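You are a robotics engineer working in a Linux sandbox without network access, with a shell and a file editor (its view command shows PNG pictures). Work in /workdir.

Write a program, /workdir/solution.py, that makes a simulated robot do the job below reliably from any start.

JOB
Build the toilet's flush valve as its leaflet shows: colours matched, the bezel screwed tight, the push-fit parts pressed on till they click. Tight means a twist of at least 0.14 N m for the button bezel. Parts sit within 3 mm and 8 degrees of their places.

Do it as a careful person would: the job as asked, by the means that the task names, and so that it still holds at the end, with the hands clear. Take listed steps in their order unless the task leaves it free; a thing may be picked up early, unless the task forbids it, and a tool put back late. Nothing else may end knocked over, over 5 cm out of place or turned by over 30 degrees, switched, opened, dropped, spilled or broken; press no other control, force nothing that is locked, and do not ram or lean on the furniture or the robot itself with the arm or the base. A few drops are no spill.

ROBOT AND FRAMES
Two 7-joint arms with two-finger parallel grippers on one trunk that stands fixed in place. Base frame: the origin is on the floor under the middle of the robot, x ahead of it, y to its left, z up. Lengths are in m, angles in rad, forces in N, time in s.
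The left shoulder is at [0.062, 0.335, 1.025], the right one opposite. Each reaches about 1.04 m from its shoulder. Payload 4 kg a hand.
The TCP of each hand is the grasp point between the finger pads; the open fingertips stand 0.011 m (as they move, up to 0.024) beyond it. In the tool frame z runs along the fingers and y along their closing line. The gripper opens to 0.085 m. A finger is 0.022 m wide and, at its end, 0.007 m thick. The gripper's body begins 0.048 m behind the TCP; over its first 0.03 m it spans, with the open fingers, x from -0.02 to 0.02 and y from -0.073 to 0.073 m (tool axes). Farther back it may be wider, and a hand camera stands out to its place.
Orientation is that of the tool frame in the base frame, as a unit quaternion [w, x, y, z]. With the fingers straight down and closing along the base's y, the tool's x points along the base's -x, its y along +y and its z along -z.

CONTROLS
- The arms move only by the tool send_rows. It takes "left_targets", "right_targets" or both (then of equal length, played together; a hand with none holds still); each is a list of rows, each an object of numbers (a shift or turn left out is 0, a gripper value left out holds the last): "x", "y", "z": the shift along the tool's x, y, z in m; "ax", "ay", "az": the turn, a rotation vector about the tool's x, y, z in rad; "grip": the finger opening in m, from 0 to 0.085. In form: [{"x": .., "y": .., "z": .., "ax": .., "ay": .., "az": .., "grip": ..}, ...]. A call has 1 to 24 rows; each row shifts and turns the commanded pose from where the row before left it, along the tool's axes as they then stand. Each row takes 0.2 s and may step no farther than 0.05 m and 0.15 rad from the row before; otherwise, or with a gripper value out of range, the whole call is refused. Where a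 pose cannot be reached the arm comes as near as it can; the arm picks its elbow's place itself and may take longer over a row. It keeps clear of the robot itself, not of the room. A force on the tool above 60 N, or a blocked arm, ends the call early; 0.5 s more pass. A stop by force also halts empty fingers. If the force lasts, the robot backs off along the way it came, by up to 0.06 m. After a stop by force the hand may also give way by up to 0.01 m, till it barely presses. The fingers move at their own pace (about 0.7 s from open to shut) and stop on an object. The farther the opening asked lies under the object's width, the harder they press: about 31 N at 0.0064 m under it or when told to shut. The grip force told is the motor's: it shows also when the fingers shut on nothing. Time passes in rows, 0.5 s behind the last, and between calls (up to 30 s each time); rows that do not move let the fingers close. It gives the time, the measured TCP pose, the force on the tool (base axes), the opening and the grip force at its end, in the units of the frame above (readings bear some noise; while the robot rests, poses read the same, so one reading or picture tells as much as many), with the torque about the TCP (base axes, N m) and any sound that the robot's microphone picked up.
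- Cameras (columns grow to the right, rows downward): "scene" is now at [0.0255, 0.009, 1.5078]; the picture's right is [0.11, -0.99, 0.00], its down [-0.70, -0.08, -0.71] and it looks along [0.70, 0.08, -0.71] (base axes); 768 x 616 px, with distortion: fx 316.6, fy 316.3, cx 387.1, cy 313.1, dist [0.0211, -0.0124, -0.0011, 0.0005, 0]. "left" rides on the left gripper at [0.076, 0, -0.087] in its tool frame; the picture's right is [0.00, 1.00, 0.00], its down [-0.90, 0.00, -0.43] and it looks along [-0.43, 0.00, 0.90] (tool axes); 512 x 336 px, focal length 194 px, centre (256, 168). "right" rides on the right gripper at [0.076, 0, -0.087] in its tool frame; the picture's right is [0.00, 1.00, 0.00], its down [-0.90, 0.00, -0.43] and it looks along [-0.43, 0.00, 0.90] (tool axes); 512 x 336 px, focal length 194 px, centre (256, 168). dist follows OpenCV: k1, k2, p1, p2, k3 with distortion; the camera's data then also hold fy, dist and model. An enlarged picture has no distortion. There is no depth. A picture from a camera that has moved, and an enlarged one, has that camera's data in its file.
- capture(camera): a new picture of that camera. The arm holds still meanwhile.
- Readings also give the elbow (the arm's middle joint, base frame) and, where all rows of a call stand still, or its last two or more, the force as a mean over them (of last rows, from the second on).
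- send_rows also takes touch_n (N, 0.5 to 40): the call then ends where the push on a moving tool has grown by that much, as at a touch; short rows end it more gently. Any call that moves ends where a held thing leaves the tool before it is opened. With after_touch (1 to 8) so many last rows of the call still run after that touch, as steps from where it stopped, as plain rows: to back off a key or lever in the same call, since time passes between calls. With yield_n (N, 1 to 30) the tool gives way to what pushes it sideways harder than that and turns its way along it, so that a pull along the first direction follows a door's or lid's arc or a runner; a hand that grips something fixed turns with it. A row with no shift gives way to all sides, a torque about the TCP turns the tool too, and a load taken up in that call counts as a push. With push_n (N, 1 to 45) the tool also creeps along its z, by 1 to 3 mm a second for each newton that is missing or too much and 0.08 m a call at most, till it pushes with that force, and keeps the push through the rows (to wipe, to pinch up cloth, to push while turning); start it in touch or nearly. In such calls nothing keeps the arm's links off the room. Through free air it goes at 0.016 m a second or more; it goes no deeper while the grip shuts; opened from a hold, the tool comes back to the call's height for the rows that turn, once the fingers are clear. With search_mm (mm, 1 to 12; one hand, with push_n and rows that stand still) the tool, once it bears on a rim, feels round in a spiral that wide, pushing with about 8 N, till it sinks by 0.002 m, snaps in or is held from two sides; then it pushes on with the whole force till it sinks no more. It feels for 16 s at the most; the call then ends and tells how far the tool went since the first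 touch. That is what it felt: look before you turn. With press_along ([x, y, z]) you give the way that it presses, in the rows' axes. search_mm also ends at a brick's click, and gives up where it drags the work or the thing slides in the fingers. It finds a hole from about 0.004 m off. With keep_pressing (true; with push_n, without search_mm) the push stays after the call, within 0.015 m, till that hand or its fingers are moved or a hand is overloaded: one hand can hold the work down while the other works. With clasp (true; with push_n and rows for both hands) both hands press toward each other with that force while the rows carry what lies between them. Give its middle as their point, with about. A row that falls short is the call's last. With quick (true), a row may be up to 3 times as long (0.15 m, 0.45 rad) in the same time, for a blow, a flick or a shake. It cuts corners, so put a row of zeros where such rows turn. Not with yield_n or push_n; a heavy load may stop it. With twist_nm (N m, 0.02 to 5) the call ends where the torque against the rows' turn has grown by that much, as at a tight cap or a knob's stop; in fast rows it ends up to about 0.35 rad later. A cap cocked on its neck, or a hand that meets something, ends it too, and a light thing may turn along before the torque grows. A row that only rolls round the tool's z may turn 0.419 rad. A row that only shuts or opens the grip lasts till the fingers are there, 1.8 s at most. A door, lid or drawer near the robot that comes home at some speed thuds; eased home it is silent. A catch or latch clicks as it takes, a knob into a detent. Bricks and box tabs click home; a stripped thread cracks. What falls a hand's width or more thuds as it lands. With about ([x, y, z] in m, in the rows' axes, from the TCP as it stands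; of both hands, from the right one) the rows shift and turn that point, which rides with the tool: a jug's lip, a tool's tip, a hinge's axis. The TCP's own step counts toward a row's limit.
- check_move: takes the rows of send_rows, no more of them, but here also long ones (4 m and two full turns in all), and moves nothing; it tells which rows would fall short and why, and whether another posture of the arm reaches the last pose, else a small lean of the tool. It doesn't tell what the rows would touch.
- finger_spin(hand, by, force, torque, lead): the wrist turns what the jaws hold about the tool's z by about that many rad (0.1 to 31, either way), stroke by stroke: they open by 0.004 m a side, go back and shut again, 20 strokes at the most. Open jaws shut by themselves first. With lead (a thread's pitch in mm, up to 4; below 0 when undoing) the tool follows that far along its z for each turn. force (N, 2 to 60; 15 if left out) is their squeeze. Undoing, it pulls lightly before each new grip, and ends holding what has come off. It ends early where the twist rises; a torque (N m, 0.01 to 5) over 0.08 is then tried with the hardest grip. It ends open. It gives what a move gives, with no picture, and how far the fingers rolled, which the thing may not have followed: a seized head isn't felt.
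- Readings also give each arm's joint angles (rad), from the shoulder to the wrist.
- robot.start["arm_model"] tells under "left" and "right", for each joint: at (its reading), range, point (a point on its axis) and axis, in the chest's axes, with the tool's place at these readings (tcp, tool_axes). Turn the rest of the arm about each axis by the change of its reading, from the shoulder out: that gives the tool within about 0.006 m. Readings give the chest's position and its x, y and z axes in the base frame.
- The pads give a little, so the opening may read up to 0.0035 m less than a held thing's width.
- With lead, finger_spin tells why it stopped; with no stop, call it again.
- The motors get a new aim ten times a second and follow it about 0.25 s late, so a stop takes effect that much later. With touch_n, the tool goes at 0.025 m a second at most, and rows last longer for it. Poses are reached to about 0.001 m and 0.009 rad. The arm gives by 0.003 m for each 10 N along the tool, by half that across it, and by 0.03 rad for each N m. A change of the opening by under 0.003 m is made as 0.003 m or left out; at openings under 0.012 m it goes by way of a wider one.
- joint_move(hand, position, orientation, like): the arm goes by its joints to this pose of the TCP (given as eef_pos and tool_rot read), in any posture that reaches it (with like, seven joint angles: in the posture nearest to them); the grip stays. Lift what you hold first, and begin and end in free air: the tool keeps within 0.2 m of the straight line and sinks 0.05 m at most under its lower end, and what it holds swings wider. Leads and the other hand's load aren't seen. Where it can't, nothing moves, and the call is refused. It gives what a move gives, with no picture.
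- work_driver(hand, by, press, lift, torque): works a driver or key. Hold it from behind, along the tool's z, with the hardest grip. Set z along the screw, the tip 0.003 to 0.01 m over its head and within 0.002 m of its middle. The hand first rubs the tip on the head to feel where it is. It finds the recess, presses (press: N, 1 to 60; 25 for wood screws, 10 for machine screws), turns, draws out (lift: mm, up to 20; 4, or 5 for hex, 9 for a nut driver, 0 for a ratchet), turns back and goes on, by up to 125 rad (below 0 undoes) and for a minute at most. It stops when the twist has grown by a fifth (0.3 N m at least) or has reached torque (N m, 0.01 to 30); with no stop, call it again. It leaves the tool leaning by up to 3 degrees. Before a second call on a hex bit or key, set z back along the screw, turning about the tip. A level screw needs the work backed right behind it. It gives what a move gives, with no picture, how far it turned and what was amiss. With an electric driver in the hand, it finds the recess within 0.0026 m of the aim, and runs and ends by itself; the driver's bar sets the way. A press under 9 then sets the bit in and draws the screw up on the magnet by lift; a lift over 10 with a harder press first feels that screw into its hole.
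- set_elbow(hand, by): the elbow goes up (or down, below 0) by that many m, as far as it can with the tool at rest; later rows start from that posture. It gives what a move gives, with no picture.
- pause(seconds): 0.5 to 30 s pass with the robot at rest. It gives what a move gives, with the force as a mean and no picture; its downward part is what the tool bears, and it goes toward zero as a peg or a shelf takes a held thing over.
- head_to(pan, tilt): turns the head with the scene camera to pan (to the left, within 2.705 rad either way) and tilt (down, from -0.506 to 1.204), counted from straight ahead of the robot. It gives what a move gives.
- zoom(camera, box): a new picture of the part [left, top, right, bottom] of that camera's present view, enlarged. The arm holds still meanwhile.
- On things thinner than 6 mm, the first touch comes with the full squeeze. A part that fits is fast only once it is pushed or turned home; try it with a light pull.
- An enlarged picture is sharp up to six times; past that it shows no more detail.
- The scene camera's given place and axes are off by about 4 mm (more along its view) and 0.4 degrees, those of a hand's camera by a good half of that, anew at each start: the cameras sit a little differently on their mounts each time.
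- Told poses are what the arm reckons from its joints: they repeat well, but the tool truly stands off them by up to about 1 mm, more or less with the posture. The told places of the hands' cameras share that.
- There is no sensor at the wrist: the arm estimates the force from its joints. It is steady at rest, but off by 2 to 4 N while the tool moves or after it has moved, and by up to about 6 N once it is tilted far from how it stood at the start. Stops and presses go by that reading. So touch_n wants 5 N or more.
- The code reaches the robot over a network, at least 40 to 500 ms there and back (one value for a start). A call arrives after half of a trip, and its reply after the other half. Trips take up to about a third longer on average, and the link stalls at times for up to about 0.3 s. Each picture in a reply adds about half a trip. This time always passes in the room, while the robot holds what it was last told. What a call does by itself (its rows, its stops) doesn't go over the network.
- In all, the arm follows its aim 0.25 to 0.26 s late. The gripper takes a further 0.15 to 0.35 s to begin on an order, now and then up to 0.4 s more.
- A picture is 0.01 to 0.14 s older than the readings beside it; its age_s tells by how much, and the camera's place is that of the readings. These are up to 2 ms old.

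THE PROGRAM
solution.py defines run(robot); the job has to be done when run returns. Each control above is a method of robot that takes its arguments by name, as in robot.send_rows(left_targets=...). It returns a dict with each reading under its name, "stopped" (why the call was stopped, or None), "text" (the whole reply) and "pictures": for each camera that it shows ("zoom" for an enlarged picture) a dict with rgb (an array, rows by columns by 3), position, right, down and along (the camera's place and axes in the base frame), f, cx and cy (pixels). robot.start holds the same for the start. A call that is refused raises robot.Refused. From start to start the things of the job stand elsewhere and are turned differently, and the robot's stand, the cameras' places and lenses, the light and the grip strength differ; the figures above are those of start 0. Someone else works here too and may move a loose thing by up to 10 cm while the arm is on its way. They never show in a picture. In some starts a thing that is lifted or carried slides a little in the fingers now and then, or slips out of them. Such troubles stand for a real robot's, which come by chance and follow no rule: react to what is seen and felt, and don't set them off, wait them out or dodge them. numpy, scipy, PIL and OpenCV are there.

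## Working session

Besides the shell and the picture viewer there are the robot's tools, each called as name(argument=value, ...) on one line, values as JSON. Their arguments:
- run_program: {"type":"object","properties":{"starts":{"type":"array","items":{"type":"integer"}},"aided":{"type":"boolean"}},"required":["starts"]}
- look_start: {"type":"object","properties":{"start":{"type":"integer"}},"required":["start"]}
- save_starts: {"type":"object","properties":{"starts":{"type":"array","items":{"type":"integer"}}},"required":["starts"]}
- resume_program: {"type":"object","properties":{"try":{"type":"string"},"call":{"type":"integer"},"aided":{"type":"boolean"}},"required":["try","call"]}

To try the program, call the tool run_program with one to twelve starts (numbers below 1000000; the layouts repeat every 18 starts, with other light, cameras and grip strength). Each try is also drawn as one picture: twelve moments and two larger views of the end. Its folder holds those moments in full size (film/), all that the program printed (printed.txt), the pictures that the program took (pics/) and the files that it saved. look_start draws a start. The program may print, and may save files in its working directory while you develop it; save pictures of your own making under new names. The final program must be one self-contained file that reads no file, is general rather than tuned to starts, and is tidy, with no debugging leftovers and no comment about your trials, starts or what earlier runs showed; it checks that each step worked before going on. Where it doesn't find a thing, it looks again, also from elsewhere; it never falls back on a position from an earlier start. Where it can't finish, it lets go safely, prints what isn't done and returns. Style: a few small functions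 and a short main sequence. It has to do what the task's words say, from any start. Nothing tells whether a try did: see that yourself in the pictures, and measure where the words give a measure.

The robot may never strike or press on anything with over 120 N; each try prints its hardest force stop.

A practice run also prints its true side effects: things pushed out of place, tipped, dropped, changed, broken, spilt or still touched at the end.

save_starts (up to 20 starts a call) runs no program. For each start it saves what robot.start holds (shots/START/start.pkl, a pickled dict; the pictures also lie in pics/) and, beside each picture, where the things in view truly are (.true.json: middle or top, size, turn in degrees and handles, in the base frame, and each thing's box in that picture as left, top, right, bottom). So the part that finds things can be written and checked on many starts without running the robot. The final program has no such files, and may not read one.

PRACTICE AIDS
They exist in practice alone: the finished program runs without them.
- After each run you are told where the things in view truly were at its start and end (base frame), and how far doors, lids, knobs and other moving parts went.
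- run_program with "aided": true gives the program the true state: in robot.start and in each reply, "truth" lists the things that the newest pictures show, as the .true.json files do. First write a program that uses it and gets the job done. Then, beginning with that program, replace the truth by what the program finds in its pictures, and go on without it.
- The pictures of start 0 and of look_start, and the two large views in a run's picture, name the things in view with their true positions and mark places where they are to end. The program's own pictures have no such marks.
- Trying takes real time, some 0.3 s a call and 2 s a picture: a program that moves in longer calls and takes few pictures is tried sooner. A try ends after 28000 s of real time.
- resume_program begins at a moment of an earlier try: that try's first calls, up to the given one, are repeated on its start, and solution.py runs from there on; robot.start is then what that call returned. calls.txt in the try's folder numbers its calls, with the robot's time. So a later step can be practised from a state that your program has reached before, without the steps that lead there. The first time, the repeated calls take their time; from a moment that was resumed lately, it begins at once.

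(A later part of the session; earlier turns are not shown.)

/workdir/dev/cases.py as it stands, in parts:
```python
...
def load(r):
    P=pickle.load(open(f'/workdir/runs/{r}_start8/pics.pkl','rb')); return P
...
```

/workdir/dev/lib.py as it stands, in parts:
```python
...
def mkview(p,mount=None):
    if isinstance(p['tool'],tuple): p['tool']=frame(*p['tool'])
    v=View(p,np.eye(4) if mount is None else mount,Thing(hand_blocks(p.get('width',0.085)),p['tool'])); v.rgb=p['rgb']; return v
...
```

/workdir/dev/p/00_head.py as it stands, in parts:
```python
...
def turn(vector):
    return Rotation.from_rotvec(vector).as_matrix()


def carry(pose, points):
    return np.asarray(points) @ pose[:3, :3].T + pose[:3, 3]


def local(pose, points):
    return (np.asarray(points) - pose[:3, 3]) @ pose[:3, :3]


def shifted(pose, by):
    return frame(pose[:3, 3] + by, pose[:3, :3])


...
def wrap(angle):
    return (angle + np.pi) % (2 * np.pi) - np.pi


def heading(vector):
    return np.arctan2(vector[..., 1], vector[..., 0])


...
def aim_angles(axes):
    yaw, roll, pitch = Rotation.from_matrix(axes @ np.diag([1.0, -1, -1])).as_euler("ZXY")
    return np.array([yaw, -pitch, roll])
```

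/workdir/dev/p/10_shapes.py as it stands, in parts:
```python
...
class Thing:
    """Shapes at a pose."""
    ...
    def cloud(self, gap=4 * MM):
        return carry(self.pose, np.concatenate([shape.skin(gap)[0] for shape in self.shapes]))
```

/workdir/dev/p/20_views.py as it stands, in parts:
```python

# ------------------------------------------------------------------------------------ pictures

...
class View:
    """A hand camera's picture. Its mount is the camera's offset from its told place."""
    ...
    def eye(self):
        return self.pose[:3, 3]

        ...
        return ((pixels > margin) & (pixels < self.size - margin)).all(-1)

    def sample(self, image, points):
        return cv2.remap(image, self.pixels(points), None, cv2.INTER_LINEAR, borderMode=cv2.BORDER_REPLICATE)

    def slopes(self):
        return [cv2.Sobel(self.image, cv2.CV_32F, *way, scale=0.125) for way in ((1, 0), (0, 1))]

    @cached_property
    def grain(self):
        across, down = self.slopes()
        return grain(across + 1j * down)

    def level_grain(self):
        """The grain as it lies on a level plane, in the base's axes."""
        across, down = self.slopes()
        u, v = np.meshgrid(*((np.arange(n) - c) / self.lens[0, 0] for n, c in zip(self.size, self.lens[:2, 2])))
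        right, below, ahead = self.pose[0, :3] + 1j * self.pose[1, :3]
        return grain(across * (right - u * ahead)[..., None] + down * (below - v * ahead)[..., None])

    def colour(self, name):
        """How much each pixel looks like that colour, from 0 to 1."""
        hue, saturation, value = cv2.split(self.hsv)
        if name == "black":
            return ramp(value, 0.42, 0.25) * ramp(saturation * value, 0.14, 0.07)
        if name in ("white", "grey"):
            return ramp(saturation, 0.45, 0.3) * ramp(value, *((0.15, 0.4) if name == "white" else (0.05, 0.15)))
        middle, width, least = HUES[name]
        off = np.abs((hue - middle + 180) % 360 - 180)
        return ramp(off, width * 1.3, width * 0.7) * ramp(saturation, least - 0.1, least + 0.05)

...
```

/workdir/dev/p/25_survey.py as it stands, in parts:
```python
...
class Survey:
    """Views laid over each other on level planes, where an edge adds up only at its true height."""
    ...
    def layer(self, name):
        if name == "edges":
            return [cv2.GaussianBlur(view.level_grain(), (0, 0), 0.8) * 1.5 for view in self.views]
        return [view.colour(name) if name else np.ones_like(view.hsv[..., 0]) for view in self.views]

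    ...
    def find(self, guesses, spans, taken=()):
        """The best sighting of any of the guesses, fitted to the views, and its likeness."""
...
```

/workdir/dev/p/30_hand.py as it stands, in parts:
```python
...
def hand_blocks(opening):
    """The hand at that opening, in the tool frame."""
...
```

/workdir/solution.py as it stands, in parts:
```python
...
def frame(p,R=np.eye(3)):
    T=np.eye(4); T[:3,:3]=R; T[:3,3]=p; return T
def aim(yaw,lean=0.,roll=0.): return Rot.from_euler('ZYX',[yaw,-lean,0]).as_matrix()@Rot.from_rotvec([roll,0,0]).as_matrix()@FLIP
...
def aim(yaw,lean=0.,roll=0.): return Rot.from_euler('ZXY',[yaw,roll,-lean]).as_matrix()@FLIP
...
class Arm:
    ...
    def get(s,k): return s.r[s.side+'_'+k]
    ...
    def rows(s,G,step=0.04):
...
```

```bash
cd /workdir; cat > dev/p/40_arm.py <<'E'


# ------------------------------------------------------------------------------------- the arm

class Trouble(Exception):
    """A step did not go as it should."""


class Arm:
    """One arm with its gripper and camera."""
    UPPER, LOWER, WRIST = 0.4208, 0.3143, 0.3095

    def __init__(self, robot, side):
        self.robot, self.side, self.sign = robot, side, 1 if side == "left" else -1
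        self.shoulder = np.array([0.062, 0.335 * self.sign, 1.025])
        self.reply, self.mount = robot.pause(seconds=0.5), np.eye(4)
        whole = View(robot.capture(camera=side)["pictures"][side], self.mount, None)
        self.camera, self.lens, self.size = np.linalg.inv(self.pose) @ whole.told, whole.lens, whole.size

    def read(self, name):
        return np.array(self.reply[f"{self.side}_{name}"])

    @property
    def pose(self):
        return frame(self.read("eef_pos"), Rotation.from_quat(np.roll(self.read("tool_rot"), -1)).as_matrix())

    @property
    def opening(self):
        return float(np.clip(self.read("width"), 0, 0.085))

    def wrist(self, poses):
        return poses[..., :3, 3] - self.WRIST * poses[..., :3, 2] - self.shoulder

    def strain(self, poses):
        """How near each pose is to the arm's limits: 0 in comfort, over 1 out of reach."""
        wrist = self.wrist(poses)
        far = np.linalg.norm(wrist, axis=-1)
        fold = np.clip((far ** 2 + self.LOWER ** 2 - self.UPPER ** 2) / (2 * far * self.LOWER), -1, 1)
        slope = np.arccos(wrist[:, 2] / far) + np.arccos(fold)
        tool = turn(np.outer(slope, [0, -1, 0])) @ turn(np.outer(-heading(wrist), UP)) @ poses[:, :3, :3]
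        swing, bend, roll = heading(tool[:, :, 2]), np.arccos(tool[:, 2, 2]), heading(tool[:, 2] * [1, -1, 0])
        twist = wrap(heading(poses[:, :3, 1] @ turn(-UP * np.pi / 2)) - heading(wrist))
        return np.max([(far - 0.64) / 0.06, (0.38 - far) / 0.06, (bend - 1.7) / 0.25, (0.6 - bend) / 0.3,
                       (abs(swing) - 1.2) / 0.8, (np.maximum(abs(roll), abs(twist)) - 2.1) / 0.7, 0 * far], 0)

    def way(self, goals, step):
        """Poses in short steps from the present one through the goals, the wrist unwinding on the way."""
        poses = [self.pose, *goals]
        stops = np.array([[*pose[:3, 3], *aim_angles(pose[:3, :3])] for pose in poses])
        unwound = heading(self.wrist(np.array(poses)))
        unwound[0] -= self.sign * self.read("joint angles")[6]
        stops[:, 3] = unwound + wrap(stops[:, 3] - unwound)
        way = [stops[0]]
        for here, there in zip(stops, stops[1:]):
            count = max(np.linalg.norm((there - here)[:3]) / step, np.abs(there - here)[3:].sum() / 0.14)
            way.extend(np.linspace(here, there, int(count) + 2)[1:])
        return np.array([frame(stop[:3], aim(*stop[3:])) for stop in way])

    def send(self, rows, **options):
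        """Plays rows; tells whether they ran to their end."""
        for first in range(0, len(rows), 24):
            self.reply = self.robot.send_rows(**{f"{self.side}_targets": rows[first:first + 24]}, **options)
            if self.reply["stopped"]:
                return False
        return True

    def follow(self, poses, **options):
        steps = np.linalg.inv(poses[:-1]) @ poses[1:]
        steps = np.hstack([steps[:, :3, 3], Rotation.from_matrix(steps[:, :3, :3]).as_rotvec()])
        return self.send([dict(zip(("x", "y", "z", "ax", "ay", "az"), step)) for step in steps.tolist()], **options)

    def move(self, *goals, step=0.04, **options):
        return self.follow(self.way(goals, step), **options)

    def grip(self, opening):
        self.send([{"grip": float(np.clip(opening, 0, 0.085))}])

    def with_eye_at(self, eye, axes):
        return frame(eye - axes @ self.camera[:3, 3], axes)

    def zoom(self, box):
        picture = self.robot.zoom(camera=self.side, box=np.ravel(box).tolist())["pictures"]["zoom"]
        return View(picture, self.mount, Thing(hand_blocks(self.opening), self.pose))

    def look(self, points, margin=10 * MM):
        """An enlarged picture of these points."""
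        points = local(self.pose @ self.camera, points) @ self.lens.T
        depths = np.maximum(points[:, 2:], 0.05)
        pixels, margin = points[:, :2] / depths, margin * self.lens[0, 0] / depths
        low, high = np.clip([(pixels - margin).min(0), (pixels + margin).max(0)], 0, self.size)
        half = np.minimum(max(40, *(high - low) / 2), self.size / 2)
        middle = np.clip((low + high) / 2, half, self.size - half)
        return self.zoom([middle - half, middle + half])

    def overview(self):
        return self.zoom(self.size * [[0.21, 0], [0.79, 0.88]])
E
python3 - <<'E'
s=open('/workdir/dev/p/20_views.py').read()
s=s.replace('''    def colour(self, name):''','''    @cached_property
    def clear(self):
        """1 where the hand is not in the picture."""
        mask = np.ones(self.size[::-1], np.float32)
        for block in self.hand.shapes:
            corners = carry(self.hand.pose, list(itertools.product(*zip(block.low - 2 * MM, block.high + 2 * MM))))
            if local(self.pose, corners)[:, 2].min() > 0.01:
                cv2.fillConvexPoly(mask, cv2.convexHull(self.pixels(corners).astype(int)), 0)
        return mask

    def colour(self, name):''')
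open('/workdir/dev/p/20_views.py','w').write(s)
s=open('/workdir/dev/p/25_survey.py').read()
s=s.replace("return [cv2.GaussianBlur(view.level_grain(), (0, 0), 0.8) * 1.5 for view in self.views]","return [cv2.GaussianBlur(view.level_grain(), (0, 0), 0.8) * 1.5 * view.clear[..., None]\n                    for view in self.views]")
s=s.replace("return [view.colour(name) if name else np.ones_like(view.hsv[..., 0]) for view in self.views]","return [view.clear * (view.colour(name) if name else 1) for view in self.views]")
open('/workdir/dev/p/25_survey.py','w').write(s)
E
cat > dev/debug.py <<'E'


import pickle, time, sys, traceback
LOG = []
_zoom = Arm.zoom
TAG = ['']
def zoom(self, box):
    r = self.robot.zoom(camera=self.side, box=np.ravel(box).tolist()); p = dict(r["pictures"]["zoom"])
    f = sys._getframe(1); names = []
    while f and len(names) < 4: names.append(f.f_code.co_name); f = f.f_back
    p.update(tool=self.pose, hand=self.side, width=self.opening, kind=names, truth=r.get('truth'), tag=TAG[0], mount=self.mount.copy())
    v = View(p, self.mount, Thing(hand_blocks(self.opening), self.pose)); v.index = len(LOG)
    LOG.append(p); return v
Arm.zoom = zoom
_run = run
def run(robot):
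    try: _run(robot)
    except Exception: traceback.print_exc(file=sys.stdout)
    pickle.dump(LOG, open('pics.pkl', 'wb')); print('cpu', round(time.process_time()), 'pics', len(LOG))
E
cat > dev/collect2.py <<'E'

def run(robot):
    arms = [Arm(robot, side) for side in ("left", "right")]
    views = []
    for arm in arms:
        arm.move(shifted(arm.pose, UP * (1.17 - arm.pose[2, 3])))
    for arm in arms[::-1]:
        arm.move(arm.with_eye_at([0.44, 0.33 * arm.sign, 1.28], aim(0, 0.5)))
    for arm in arms:
        for k, y in enumerate(np.arange(0.035, 0.5, 0.075)):
            x, lean = [(0.44, 0.6), (0.68, 0.42), (0.56, 0.45)][(k + (arm.sign < 0) * 2) % 3]
            g = arm.with_eye_at([x, y * arm.sign, 1.28], aim(0, lean))
            ok = arm.move(g); views.append(arm.overview())
            if k == 0: print(list(arm.reply.get('pictures', {})))
            if not ok or np.linalg.norm(arm.pose[:3, 3] - g[:3, 3]) > .002: print('short', k, arm.pose[:3, 3] - g[:3, 3], arm.strain(g[None]), arm.reply['stopped'])
        arm.move(arm.with_eye_at([0.36, 0.42 * arm.sign, 1.28], aim(0, 0.5)))
    survey = Survey(views, [0.4, -0.3], [0.85, 0.4])
    l, jig = survey.find([Thing(JIG, frame([0, 0, .828], turn([0, 0, y]))) for y in np.radians(np.arange(0, 360, 3))], [4, 4, 4, 0, 0, 4])
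    for arm in arms:
        seen = []
        for spin, lean in (-1.3, 0.55), (0, 0.9), (1.3, 0.55):
            axes = aim(heading(jig.middle - arm.shoulder), lean); sight = axes @ [-0.2, 0, 0.98]
            g = arm.with_eye_at(jig.middle - 0.35 * sight, turn(spin * sight) @ axes)
            ok = arm.move(g); seen.append(arm.look(jig.cloud()[jig.cloud()[:, 2] > .85]))
            if not ok or np.linalg.norm(arm.pose[:3, 3] - g[:3, 3]) > .002: print('short', spin, arm.pose[:3, 3] - g[:3, 3], arm.strain(g[None]), arm.reply['stopped'])
        arm.move(arm.with_eye_at([0.36, 0.42 * arm.sign, 1.28], aim(0, 0.5)))
E
cat dev/p/*.py dev/collect2.py dev/debug.py > solution.py; python3 -c "
exec(open('/workdir/solution.py').read())"; (sleep 45; ps aux --sort=-%cpu | head -8 | cut -c1-170; free -m) > /tmp/ps.txt 2>&1 &
```

```text
(no output)
```

run_program(starts=[0,5,6,9,10,16], aided=true)

```text
start 0: the program ran to its end; ended at 103 s after 55 calls; force stops 0; side effects: none; picture: runs/022_start0/film.png
truly, at the start (base frame, m): flush valve outlet middle [0.667, 0.155, 0.876], turned 28.0 degrees; seal washer middle [0.602, 0.364, 0.843], turned -92.0 degrees; lift piston middle [0.676, 0.433, 0.873], turned 111.0 degrees; blue float middle [0.71, -0.163, 0.854], turned -78.0 degrees; blue push rod middle [0.614, -0.22, 0.852], turned 145.0 degrees; green float middle [0.684, -0.108, 0.847], turned 4.0 degrees; green push rod middle [0.65, -0.324, 0.842], turned 146.0 degrees; valve cage middle [0.707, 0.515, 0.861], turned 140.0 degrees; valve head middle [0.607, 0.534, 0.849], turned -92.0 degrees; button bezel middle [0.605, 0.449, 0.841], turned -92.0 degrees; overflow tube middle [0.694, 0.336, 0.879], turned -119.0 degrees;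 overflow funnel middle [0.596, -0.081, 0.85], turned 24.0 degrees; float stop middle [0.641, -0.156, 0.838], turned 20.0 degrees; float stop middle [0.687, -0.04, 0.834], turned -19.0 degrees; large flush button middle [0.672, -0.268, 0.842], turned -95.0 degrees; small flush button middle [0.735, -0.288, 0.842], turned -158.0 degrees
truly, at the end (base frame, m): flush valve outlet middle [0.667, 0.155, 0.876], turned 28.0 degrees; seal washer middle [0.602, 0.364, 0.843], turned -92.0 degrees; lift piston middle [0.676, 0.433, 0.873], turned 111.0 degrees; blue float middle [0.71, -0.163, 0.854], turned -78.0 degrees; blue push rod middle [0.614, -0.22, 0.852], turned 145.0 degrees; green float middle [0.684, -0.108, 0.847], turned 4.0 degrees; green push rod middle [0.65, -0.324, 0.842], turned 146.0 degrees; valve cage middle [0.707, 0.515, 0.861], turned 140.0 degrees; valve head middle [0.607, 0.534, 0.849], turned -92.0 degrees; button bezel middle [0.605, 0.449, 0.841], turned -92.0 degrees; overflow funnel middle [0.596, -0.081, 0.85], turned 24.0 degrees; float stop middle [0.641, -0.156, 0.838], turned 20.0 degrees; float stop middle [0.687, -0.04, 0.834], turned -19.0 degrees; large flush button middle [0.672, -0.268, 0.842], turned -95.0 degrees; small flush button middle [0.735, -0.288, 0.842], turned -158.0 degrees; valve fittings tray middle [0.664, -0.19, 0.84], turned -90.0 degrees
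[]
[]
short 0 [ 0.0065098  -0.00107806  0.00543086] [2.73789009] None
cpu 6 pics 20

start 5: the program ran to its end; ended at 93 s after 54 calls; force stops 0; side effects: none; picture: runs/022_start5/film.png
truly, at the start (base frame, m): flush valve outlet middle [0.588, -0.031, 0.876], turned 113.0 degrees; seal washer middle [0.508, 0.186, 0.843], turned -94.0 degrees; lift piston middle [0.615, 0.264, 0.873], turned -94.0 degrees; blue float middle [0.563, -0.231, 0.85], turned -143.0 degrees; blue push rod middle [0.679, -0.471, 0.833], turned -32.0 degrees; green float middle [0.57, -0.335, 0.847], turned 6.0 degrees; green push rod middle [0.472, -0.508, 0.852], turned -147.0 degrees; valve cage middle [0.62, 0.349, 0.882], turned -94.0 degrees; valve head middle [0.532, 0.349, 0.849], turned 99.0 degrees; button bezel middle [0.513, 0.271, 0.841], turned -94.0 degrees; overflow tube middle [0.623, 0.155, 0.879], turned 0.0 degrees; overflow funnel middle [0.624, -0.34, 0.85], turned 176.0 degrees; float stop middle [0.519, -0.301, 0.838], turned -124.0 degrees; float stop middle [0.588, -0.388, 0.838], turned -34.0 degrees; large flush button middle [0.647, -0.389, 0.842], turned 8.0 degrees; small flush button middle [0.577, -0.472, 0.842], turned 149.0 degrees
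truly, at the end (base frame, m): flush valve outlet middle [0.588, -0.031, 0.876], turned 113.0 degrees; seal washer middle [0.508, 0.186, 0.843], turned -94.0 degrees; lift piston middle [0.615, 0.264, 0.873], turned -94.0 degrees; blue float middle [0.563, -0.231, 0.85], turned -143.0 degrees; blue push rod middle [0.679, -0.471, 0.833], turned -32.0 degrees; green float middle [0.57, -0.335, 0.847], turned 6.0 degrees; green push rod middle [0.472, -0.508, 0.852], turned -147.0 degrees; valve cage middle [0.62, 0.349, 0.882], turned -94.0 degrees; valve head middle [0.532, 0.349, 0.849], turned 99.0 degrees; button bezel middle [0.513, 0.271, 0.841], turned -94.0 degrees; overflow tube middle [0.623, 0.155, 0.879], turned 0.0 degrees; overflow funnel middle [0.624, -0.34, 0.85], turned 176.0 degrees; float stop middle [0.519, -0.301, 0.838], turned -124.0 degrees; float stop middle [0.588, -0.388, 0.838], turned -34.0 degrees; large flush button middle [0.647, -0.389, 0.842], turned 8.0 degrees; small flush button middle [0.577, -0.472, 0.842], turned 149.0 degrees
[]
short 1 [-0.0010498  -0.0020266   0.00151477] [0.42390053] None
short 6 [ 0.00058789 -0.0009266  -0.00188619] [0.] None
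[]
short 1.3 [-0.00139551 -0.00010564  0.00147084] [1.22542185] None
short 0 [ 0.0098963  -0.00447774  0.00795507] [2.77910467] None
cpu 6 pics 20

start 6: the program ran to its end; ended at 63 s after 40 calls; force stops 0; side effects: none; picture: runs/022_start6/film.png
truly, at the start (base frame, m): flush valve outlet middle [0.658, 0.195, 0.876], turned 16.0 degrees; seal washer middle [0.637, 0.382, 0.843], turned -90.0 degrees; lift piston middle [0.719, 0.47, 0.873], turned -20.0 degrees; blue float middle [0.698, -0.189, 0.854], turned 163.0 degrees; blue push rod middle [0.594, -0.132, 0.852], turned 132.0 degrees; green float middle [0.695, -0.033, 0.843], turned -99.0 degrees; green push rod middle [0.696, -0.314, 0.852], turned 92.0 degrees; valve cage middle [0.738, 0.552, 0.882], turned -90.0 degrees; valve head middle [0.636, 0.552, 0.849], turned -90.0 degrees; button bezel middle [0.637, 0.467, 0.841], turned -90.0 degrees; overflow tube middle [0.722, 0.356, 0.846], turned 92.0 degrees; overflow funnel middle [0.724, -0.098, 0.85], turned -90.0 degrees; float stop middle [0.67, -0.084, 0.838], turned 95.0 degrees; float stop middle [0.596, -0.035, 0.834], turned 88.0 degrees; large flush button middle [0.667, -0.277, 0.842], turned -127.0 degrees; small flush button middle [0.578, -0.2, 0.842], turned -79.0 degrees
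truly, at the end (base frame, m): flush valve outlet middle [0.658, 0.195, 0.876], turned 16.0 degrees; seal washer middle [0.637, 0.382, 0.843], turned -90.0 degrees; lift piston middle [0.719, 0.47, 0.873], turned -20.0 degrees; blue float middle [0.698, -0.189, 0.854], turned 163.0 degrees; blue push rod middle [0.594, -0.132, 0.852], turned 132.0 degrees; green float middle [0.695, -0.033, 0.843], turned -99.0 degrees; green push rod middle [0.696, -0.314, 0.852], turned 92.0 degrees; valve cage middle [0.738, 0.552, 0.882], turned -90.0 degrees; valve head middle [0.636, 0.552, 0.849], turned -90.0 degrees; button bezel middle [0.637, 0.467, 0.841], turned -90.0 degrees; overflow tube middle [0.722, 0.356, 0.846], turned 92.0 degrees; overflow funnel middle [0.724, -0.098, 0.85], turned -90.0 degrees; float stop middle [0.67, -0.084, 0.838], turned 95.0 degrees; float stop middle [0.596, -0.035, 0.834], turned 88.0 degrees; large flush button middle [0.667, -0.277, 0.842], turned -127.0 degrees; small flush button middle [0.578, -0.2, 0.842], turned -79.0 degrees
[]
short 4 [ 0.00070009 -0.0005     -0.00221826] [0.] None
short 5 [-0.00071412 -0.0006      0.00184911] [0.] None
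[]
Traceback (most recent call last):
  File "solution.py", line 705, in run
    try: _run(robot)
         ~~~~^^^^^^^
  File "solution.py", line 684, in run
    axes = aim(heading(jig.middle - arm.shoulder), lean); sight = axes @ [-0.2, 0, 0.98]
                       ^^^^^^^^^^
AttributeError: 'NoneType' object has no attribute 'middle'
cpu 3 pics 14

start 9: the program ran to its end; ended at 92 s after 54 calls; force stops 0; side effects: none; picture: runs/022_start9/film.png
truly, at the start (base frame, m): flush valve outlet middle [0.603, 0.029, 0.876], turned 73.0 degrees; seal washer middle [0.572, 0.279, 0.843], turned -89.0 degrees; lift piston middle [0.674, 0.365, 0.873], turned -89.0 degrees; blue float middle [0.596, -0.268, 0.854], turned 12.0 degrees; blue push rod middle [0.689, -0.273, 0.852], turned -118.0 degrees; green float middle [0.609, -0.2, 0.847], turned -90.0 degrees; green push rod middle [0.544, -0.38, 0.852], turned 107.0 degrees; valve cage middle [0.685, 0.438, 0.86], turned 45.0 degrees; valve head middle [0.571, 0.449, 0.849], turned -89.0 degrees; button bezel middle [0.563, 0.367, 0.841], turned 87.0 degrees; overflow tube middle [0.674, 0.28, 0.879], turned -89.0 degrees; overflow funnel middle [0.672, -0.22, 0.85], turned -28.0 degrees; float stop middle [0.552, -0.215, 0.838], turned -90.0 degrees; float stop middle [0.589, -0.131, 0.834], turned 116.0 degrees; large flush button middle [0.675, -0.399, 0.842], turned -79.0 degrees; small flush button middle [0.611, -0.375, 0.842], turned -114.0 degrees
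truly, at the end (base frame, m): flush valve outlet middle [0.603, 0.029, 0.876], turned 73.0 degrees; seal washer middle [0.572, 0.279, 0.843], turned -89.0 degrees; lift piston middle [0.674, 0.365, 0.873], turned -89.0 degrees; blue float middle [0.596, -0.268, 0.854], turned 12.0 degrees; blue push rod middle [0.689, -0.273, 0.852], turned -118.0 degrees; green float middle [0.609, -0.2, 0.847], turned -90.0 degrees; green push rod middle [0.544, -0.38, 0.852], turned 107.0 degrees; valve cage middle [0.685, 0.438, 0.86], turned 45.0 degrees; valve head middle [0.571, 0.449, 0.849], turned -89.0 degrees; button bezel middle [0.563, 0.367, 0.841], turned 87.0 degrees; overflow tube middle [0.674, 0.28, 0.879], turned -89.0 degrees; overflow funnel middle [0.672, -0.22, 0.85], turned -28.0 degrees; float stop middle [0.552, -0.215, 0.838], turned -90.0 degrees; float stop middle [0.589, -0.131, 0.834], turned 116.0 degrees; large flush button middle [0.675, -0.399, 0.842], turned -79.0 degrees; small flush button middle [0.611, -0.375, 0.842], turned -114.0 degrees
[]
[]
short 0 [ 0.02241022 -0.0034717   0.01537984] [3.24872477] None
cpu 6 pics 20

start 10: the program ran to its end; ended at 51 s after 40 calls; force stops 0; side effects: none; picture: runs/022_start10/film.png
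truly, at the start (base frame, m): flush valve outlet middle [0.666, 0.045, 0.876], turned 171.0 degrees; seal washer middle [0.631, 0.303, 0.843], turned -82.0 degrees; lift piston middle [0.721, 0.401, 0.873], turned -82.0 degrees; blue float middle [0.683, -0.218, 0.854], turned -111.0 degrees; blue push rod middle [0.666, -0.312, 0.852], turned 132.0 degrees; green float middle [0.659, -0.15, 0.847], turned -90.0 degrees; green push rod middle [0.753, -0.276, 0.852], turned 162.0 degrees; valve cage middle [0.692, 0.495, 0.86], turned 68.0 degrees; valve head middle [0.608, 0.471, 0.849], turned -82.0 degrees; button bezel middle [0.648, 0.388, 0.841], turned 133.0 degrees; overflow tube middle [0.732, 0.317, 0.879], turned -82.0 degrees; overflow funnel middle [0.724, -0.148, 0.85], turned -90.0 degrees; float stop middle [0.71, -0.089, 0.834], turned 141.0 degrees; float stop middle [0.602, -0.215, 0.838], turned -90.0 degrees; large flush button middle [0.603, -0.274, 0.842], turned 83.0 degrees; small flush button middle [0.692, -0.358, 0.842], turned 153.0 degrees
truly, at the end (base frame, m): flush valve outlet middle [0.666, 0.045, 0.876], turned 171.0 degrees; seal washer middle [0.631, 0.303, 0.843], turned -82.0 degrees; lift piston middle [0.721, 0.401, 0.873], turned -82.0 degrees; blue float middle [0.683, -0.218, 0.854], turned -111.0 degrees; blue push rod middle [0.666, -0.312, 0.852], turned 132.0 degrees; green float middle [0.659, -0.15, 0.847], turned -90.0 degrees; green push rod middle [0.753, -0.276, 0.852], turned 162.0 degrees; valve cage middle [0.692, 0.495, 0.86], turned 68.0 degrees; valve head middle [0.608, 0.471, 0.849], turned -82.0 degrees; button bezel middle [0.648, 0.388, 0.841], turned 133.0 degrees; overflow tube middle [0.732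, 0.317, 0.879], turned -82.0 degrees; overflow funnel middle [0.724, -0.148, 0.85], turned -90.0 degrees; float stop middle [0.71, -0.089, 0.834], turned 141.0 degrees; float stop middle [0.602, -0.215, 0.838], turned -90.0 degrees; large flush button middle [0.603, -0.274, 0.842], turned 83.0 degrees; small flush button middle [0.692, -0.358, 0.842], turned 153.0 degrees
[]
short 0 [-0.00114573 -0.0005498  -0.00186875] [0.] None
[]
short 2 [5.90109368e-05 6.00000000e-04 2.28069748e-03] [0.08496141] None
Traceback (most recent call last):
  File "solution.py", line 705, in run
    try: _run(robot)
         ~~~~^^^^^^^
  File "solution.py", line 684, in run
    axes = aim(heading(jig.middle - arm.shoulder), lean); sight = axes @ [-0.2, 0, 0.98]
                       ^^^^^^^^^^
AttributeError: 'NoneType' object has no attribute 'middle'
cpu 3 pics 14

start 16: the program ran to its end; ended at 123 s after 58 calls; force stops 0; side effects: none; picture: runs/022_start16/film.png
truly, at the start (base frame, m): flush valve outlet middle [0.554, -0.055, 0.876], turned -123.0 degrees; seal washer middle [0.51, 0.15, 0.843], turned -89.0 degrees; lift piston middle [0.574, 0.221, 0.873], turned -165.0 degrees; blue float middle [0.572, -0.377, 0.854], turned -11.0 degrees; blue push rod middle [0.502, -0.509, 0.852], turned 94.0 degrees; green float middle [0.542, -0.31, 0.847], turned -3.0 degrees; green push rod middle [0.55, -0.503, 0.852], turned -71.0 degrees; valve cage middle [0.604, 0.139, 0.882], turned -29.0 degrees; valve head middle [0.524, 0.331, 0.849], turned -70.0 degrees; button bezel middle [0.508, 0.235, 0.841], turned -89.0 degrees; overflow tube middle [0.639, 0.211, 0.879], turned -128.0 degrees; overflow funnel middle [0.63, -0.33, 0.85],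 turned -99.0 degrees; float stop middle [0.57, -0.234, 0.834], turned -119.0 degrees; float stop middle [0.499, -0.379, 0.838], turned -99.0 degrees; large flush button middle [0.536, -0.421, 0.842], turned -4.0 degrees; small flush button middle [0.575, -0.428, 0.842], turned 155.0 degrees
truly, at the end (base frame, m): flush valve outlet middle [0.554, -0.055, 0.876], turned -123.0 degrees; seal washer middle [0.51, 0.15, 0.843], turned -89.0 degrees; lift piston middle [0.574, 0.221, 0.873], turned -165.0 degrees; blue float middle [0.572, -0.377, 0.854], turned -11.0 degrees; blue push rod middle [0.502, -0.509, 0.852], turned 94.0 degrees; green float middle [0.542, -0.31, 0.847], turned -3.0 degrees; green push rod middle [0.55, -0.503, 0.852], turned -71.0 degrees; valve cage middle [0.604, 0.139, 0.882], turned -29.0 degrees; valve head middle [0.524, 0.331, 0.849], turned -70.0 degrees; button bezel middle [0.508, 0.235, 0.841], turned -89.0 degrees; overflow tube middle [0.639, 0.211, 0.879], turned -128.0 degrees; overflow funnel middle [0.63, -0.33, 0.85], turned -99.0 degrees; float stop middle [0.57, -0.234, 0.834], turned -119.0 degrees; float stop middle [0.499, -0.379, 0.838], turned -99.0 degrees; large flush button middle [0.536, -0.421, 0.842], turned -4.0 degrees; small flush button middle [0.575, -0.428, 0.842], turned 155.0 degrees
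[]
short 1 [-0.00057565 -0.00237365  0.00186541] [0.42675466] None
short 2 [-0.0003923   0.00102635 -0.00167254] [0.] None
short 6 [ 0.00157452 -0.00047365 -0.00157519] [0.] None
[]
short -1.3 [-0.00286079 -0.00024398  0.00418106] [0.23214881] None
short 0 [ 0.0119654  -0.00809491  0.00856128] [3.33141479] None
short 1.3 [-0.10586345 -0.10765101 -0.05714826] [0.] None
cpu 6 pics 20
```

```bash
cd /workdir; cat /tmp/ps.txt; ls runs/022_start16 runs/022_start16/pics | head -20; tail -8 runs/022_start16/calls.txt | cut -c1-250; python3 - <<'E'
exec(open('/workdir/dev/lib.py').read())
np.set_printoptions(suppress=True,linewidth=170,precision=2)
for d in (16,5):
  P=pickle.load(open(f'runs/022_start{d}/pics.pkl','rb'))
  print(P[0]['rgb'].shape,P[0]['f'],P[0]['age_s'])
  C=np.array([(np.linalg.inv(p['tool'])@mkview(p).told) for p in P]); print(((C[:,:3,3]-[.076,0,-.087])*1e3).T); print((Rotation.from_matrix(C[0,:3,:3].T@C[:,:3,:3]).as_rotvec()*1e3).T)
E
```

```text
USER       PID %CPU %MEM    VSZ   RSS TTY      STAT START   TIME COMMAND
root         1  0.2  0.3  64948 13152 ?        S<Ll 17:26   0:17 /process_api --firecracker-init --addr 0.0.0.0:2024 --max-ws-buffer-size 32768 --block-local-connections 
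root      2305  0.2  0.0      0     0 ?        I    18:53   0:03 [kdamond.0]
root      1154  0.0  0.0      0     0 ?        I    17:44   0:00 [kworker/0:1-events]
root      2346  0.0  0.0      0     0 ?        I    18:54   0:00 [kworker/1:0-cgroup_pidlist_destroy]
root        15  0.0  0.0      0     0 ?        I    17:26   0:00 [rcu_preempt]
root       443  0.0  0.0   1392  1148 ?        S    17:26   0:00 line_io_tools/binary_backend --uid 1000 --gid 1000 --startup-timeout 60 --env {"AWS_CA_BUNDLE": "/etc/ssl
               total        used        free      shared  buff/cache   available
Mem:            3984         356        3555          13         292        3628
Swap:              0           0           0
runs/022_start16:
calls.txt
film
film.png
pics
pics.pkl
printed.txt
solution.py

runs/022_start16/pics:
000_left.json
000_left.png
000_right.json
000_right.png
000_scene.json
000_scene.png
002_left.json
002_left.png
004_right.json
004_right.png
51 107.6 s send_rows
52 109.6 s send_rows
53 110.0 s zoom
54 111.4 s send_rows
55 114.8 s send_rows
56 115.1 s zoom
57 121.1 s send_rows
58 123.3 s send_rows
(336, 512, 3) 219.9 0.027
[[-0.16  0.11  0.44  0.06  0.14 -0.1  -0.22 -0.2   0.25  0.24  0.61  1.37  0.58  0.78  0.29 -0.88 -0.99  0.22  0.85 -0.03]
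 [-0.78 -0.7  -0.12 -0.31 -0.41 -1.1  -0.8  -0.69 -1.28 -0.42 -0.98 -1.11 -0.28 -1.21 -0.45 -0.7   0.   -0.16  0.24  1.24]
 [ 0.42  1.04  0.42  0.32  0.1   0.16  0.37 -0.11  0.61  0.64  0.57  1.26 -0.15  0.43  0.39  0.23  0.01  0.44  0.95 -0.03]]
[[ 0.   -0.23 -2.45 -0.24  0.99  1.85 -0.36  1.75 -1.48  0.73 -0.29 -4.69  0.45 -0.69  0.69  0.33  2.19  2.91  1.27  6.39]
 [ 0.   -0.33 -0.4  -0.29 -0.34 -0.25 -0.7  -4.28  2.47 -1.43  0.52  0.85 -1.97 -0.4   0.69  2.14  2.79 -0.21 -3.01 -1.92]
 [ 0.   -0.85  1.19  0.4  -0.84 -1.48 -0.41 -0.92  2.06  1.79  0.77  1.54 -0.75  0.29  0.74 -0.8  -0.06 -2.   -0.28  2.16]]
(336, 512, 3) 219.9 0.037
[[-0.22 -0.68 -0.43 -0.53 -0.56 -0.35 -0.71 -0.63 -0.77 -0.7  -0.73  0.07 -0.56 -0.51  0.32 -1.09 -0.87  0.64 -0.16 -1.52]
 [-0.71 -0.79 -0.29 -0.35 -0.41 -0.11 -0.61 -1.3  -0.86 -0.6  -0.79 -0.33 -0.84 -0.39 -1.02 -0.6   0.63 -0.32 -1.16  0.1 ]
 [ 0.11  0.25  0.31  0.11  0.44  0.4   0.2   0.27  0.15  0.27 -0.15 -0.21 -0.32 -0.66  0.6  -0.08  0.18  0.24 -0.26 -0.06]]
[[ 0.    0.56 -0.94 -0.5   0.5  -1.49  1.24  0.07  0.94 -0.8   1.47 -1.94  0.75  2.01 -2.46  2.1   3.57  0.3  -1.32  3.19]
 [ 0.   -1.06 -1.47 -2.31  0.23 -0.84 -0.51 -1.54 -0.41 -0.23 -1.53 -0.11 -0.44 -1.53  1.13 -0.11 -3.4  -2.94 -1.96 -0.23]
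 [ 0.    1.39  2.22  1.06  1.05  0.2   0.89  0.39  1.02  1.91  0.28  3.75  1.69  0.99 -0.34 -0.29  2.    1.67  0.99  1.64]]
```

```bash
cd /workdir; python3 - <<'E'
s=open('/workdir/dev/p/40_arm.py').read()
a=s.index('    def with_eye_at')
s=s[:a]+'''    def with_eye_at(self, eye, axes):
        return frame(eye - axes @ self.camera[:3, 3], axes)

    def vantage(self, target, distance, spin, slant):
        """A comfortable pose that shows target; the hand is spun, and slants outward about as much as asked."""
        out = heading(target - self.shoulder)
        slants = np.linspace(-0.3, 0.9, 25)
        poses = np.array([self.with_eye_at(target - distance * axes @ [-0.17, 0, 0.985], axes) for axes in
                          turn(np.outer(slants, [np.sin(out), -np.cos(out), 0])) @ aim(out + spin, 0)])
        return poses[np.argmin(abs(slants - slant) + 3 * self.strain(poses))]

    def zoom(self, middle, height):
        self.reply = self.robot.pause(seconds=0.5)
        half = self.size / 2 * np.clip(height / self.size[1], 1 / 6, 1)
        middle = np.clip(middle, half, self.size - half)
        picture = self.robot.zoom(camera=self.side, box=[*map(float, middle - half), *map(float, middle + half)])
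        return View(picture["pictures"]["zoom"], self.mount, Thing(hand_blocks(self.opening), self.pose))

    def look(self, points, margin=10 * MM):
        """An enlarged picture of these points."""
        points = local(self.pose @ self.camera, points) @ self.lens.T
        depths = np.maximum(points[:, 2:], 0.05)
        pixels, margin = points[:, :2] / depths, margin * self.lens[0, 0] / depths
        low, high = np.clip([(pixels - margin).min(0), (pixels + margin).max(0)], 0, self.size)
        return self.zoom((low + high) / 2, max((high - low) / self.size) * self.size[1])

    def overview(self):
        """A wide picture of what lies beyond the fingers."""
        return self.zoom(self.size * [0.5, 0], 0.59 * self.size[1])
'''
open('/workdir/dev/p/40_arm.py','w').write(s)
E
cat > dev/debug.py <<'E'


import pickle, time, sys, traceback
LOG = []; TAG = ['']
_View = View.__init__
def _init(self, picture, mount, hand):
    _View(self, picture, mount, hand)
    if hand is None: return
    f = sys._getframe(1); arm = f.f_locals['self']; names = []
    while f and len(names) < 5: names.append(f.f_code.co_name); f = f.f_back
    self.index = len(LOG)
    LOG.append(dict(picture, tool=hand.pose, hand=arm.side, width=arm.opening, kind=names[1:], truth=f_truth(arm), mount=mount.copy(), tag=TAG[0], time=arm.reply['time_s']))
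View.__init__ = _init
def f_truth(arm): return sys._getframe(2).f_locals['picture'].get('truth')
def extra(r):
    return ' | '.join(l for l in r['text'].split('\n') if not any(l.startswith(a) for a in ('left_', 'right_', 'chest', 'head pan', 'time_s')))
_follow = Arm.follow
def follow(self, poses, **k):
    ok = _follow(self, poses, **k); e = (self.pose - poses[-1])[:3, 3] * 1e3
    if ok and np.linalg.norm(e) > 4: print('SHORT', self.side, e.round(1), self.strain(poses).max().round(2), self.read('joint angles'), extra(self.reply)[:400])
    return ok
Arm.follow = follow
_run = run
def run(robot):
    try: _run(robot)
    except Exception: traceback.print_exc(file=sys.stdout)
    pickle.dump(LOG, open('pics.pkl', 'wb')); print('cpu', round(time.process_time()), 'pics', len(LOG))
E
cat > dev/collect2.py <<'E'

def run(robot):
    arms = [Arm(robot, side) for side in ("left", "right")]
    views = []
    for arm in arms:
        arm.move(shifted(arm.pose, UP * (1.17 - arm.pose[2, 3])))
    for arm in arms[::-1]:
        arm.move(arm.with_eye_at([0.44, 0.33 * arm.sign, 1.28], aim(0, 0.5)))
    for arm in arms:
        for k, y in enumerate(np.arange(0.03, 0.52, 0.06)):
            x, lean = [(0.42, 0.45), (0.56, 0.3), (0.67, 0.35)][(k + (arm.sign < 0)) % 3]
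            arm.move(arm.with_eye_at([x, y * arm.sign, 1.27], aim(0, lean))); views.append(arm.overview())
        arm.move(arm.with_eye_at([0.36, 0.42 * arm.sign, 1.28], aim(0, 0.5)))
    survey = Survey(views, [0.4, -0.3], [0.85, 0.4])
    l, jig = survey.find([Thing(JIG, frame([0, 0, .828], turn([0, 0, y]))) for y in np.radians(np.arange(0, 360, 3))], [4, 4, 4, 0, 0, 4])
    for arm in arms:
        for spin, slant in (-1.3, 0.55), (0, 0.9), (1.3, 0.55):
            arm.move(arm.vantage(jig.middle, 0.35, spin, slant)); arm.look(jig.cloud()[jig.cloud()[:, 2] > .85])
        arm.move(arm.with_eye_at([0.36, 0.42 * arm.sign, 1.28], aim(0, 0.5)))
E
cat dev/p/*.py dev/collect2.py dev/debug.py > solution.py; python3 -c "
exec(open('/workdir/solution.py').read())"
```

```text
(no output)
```

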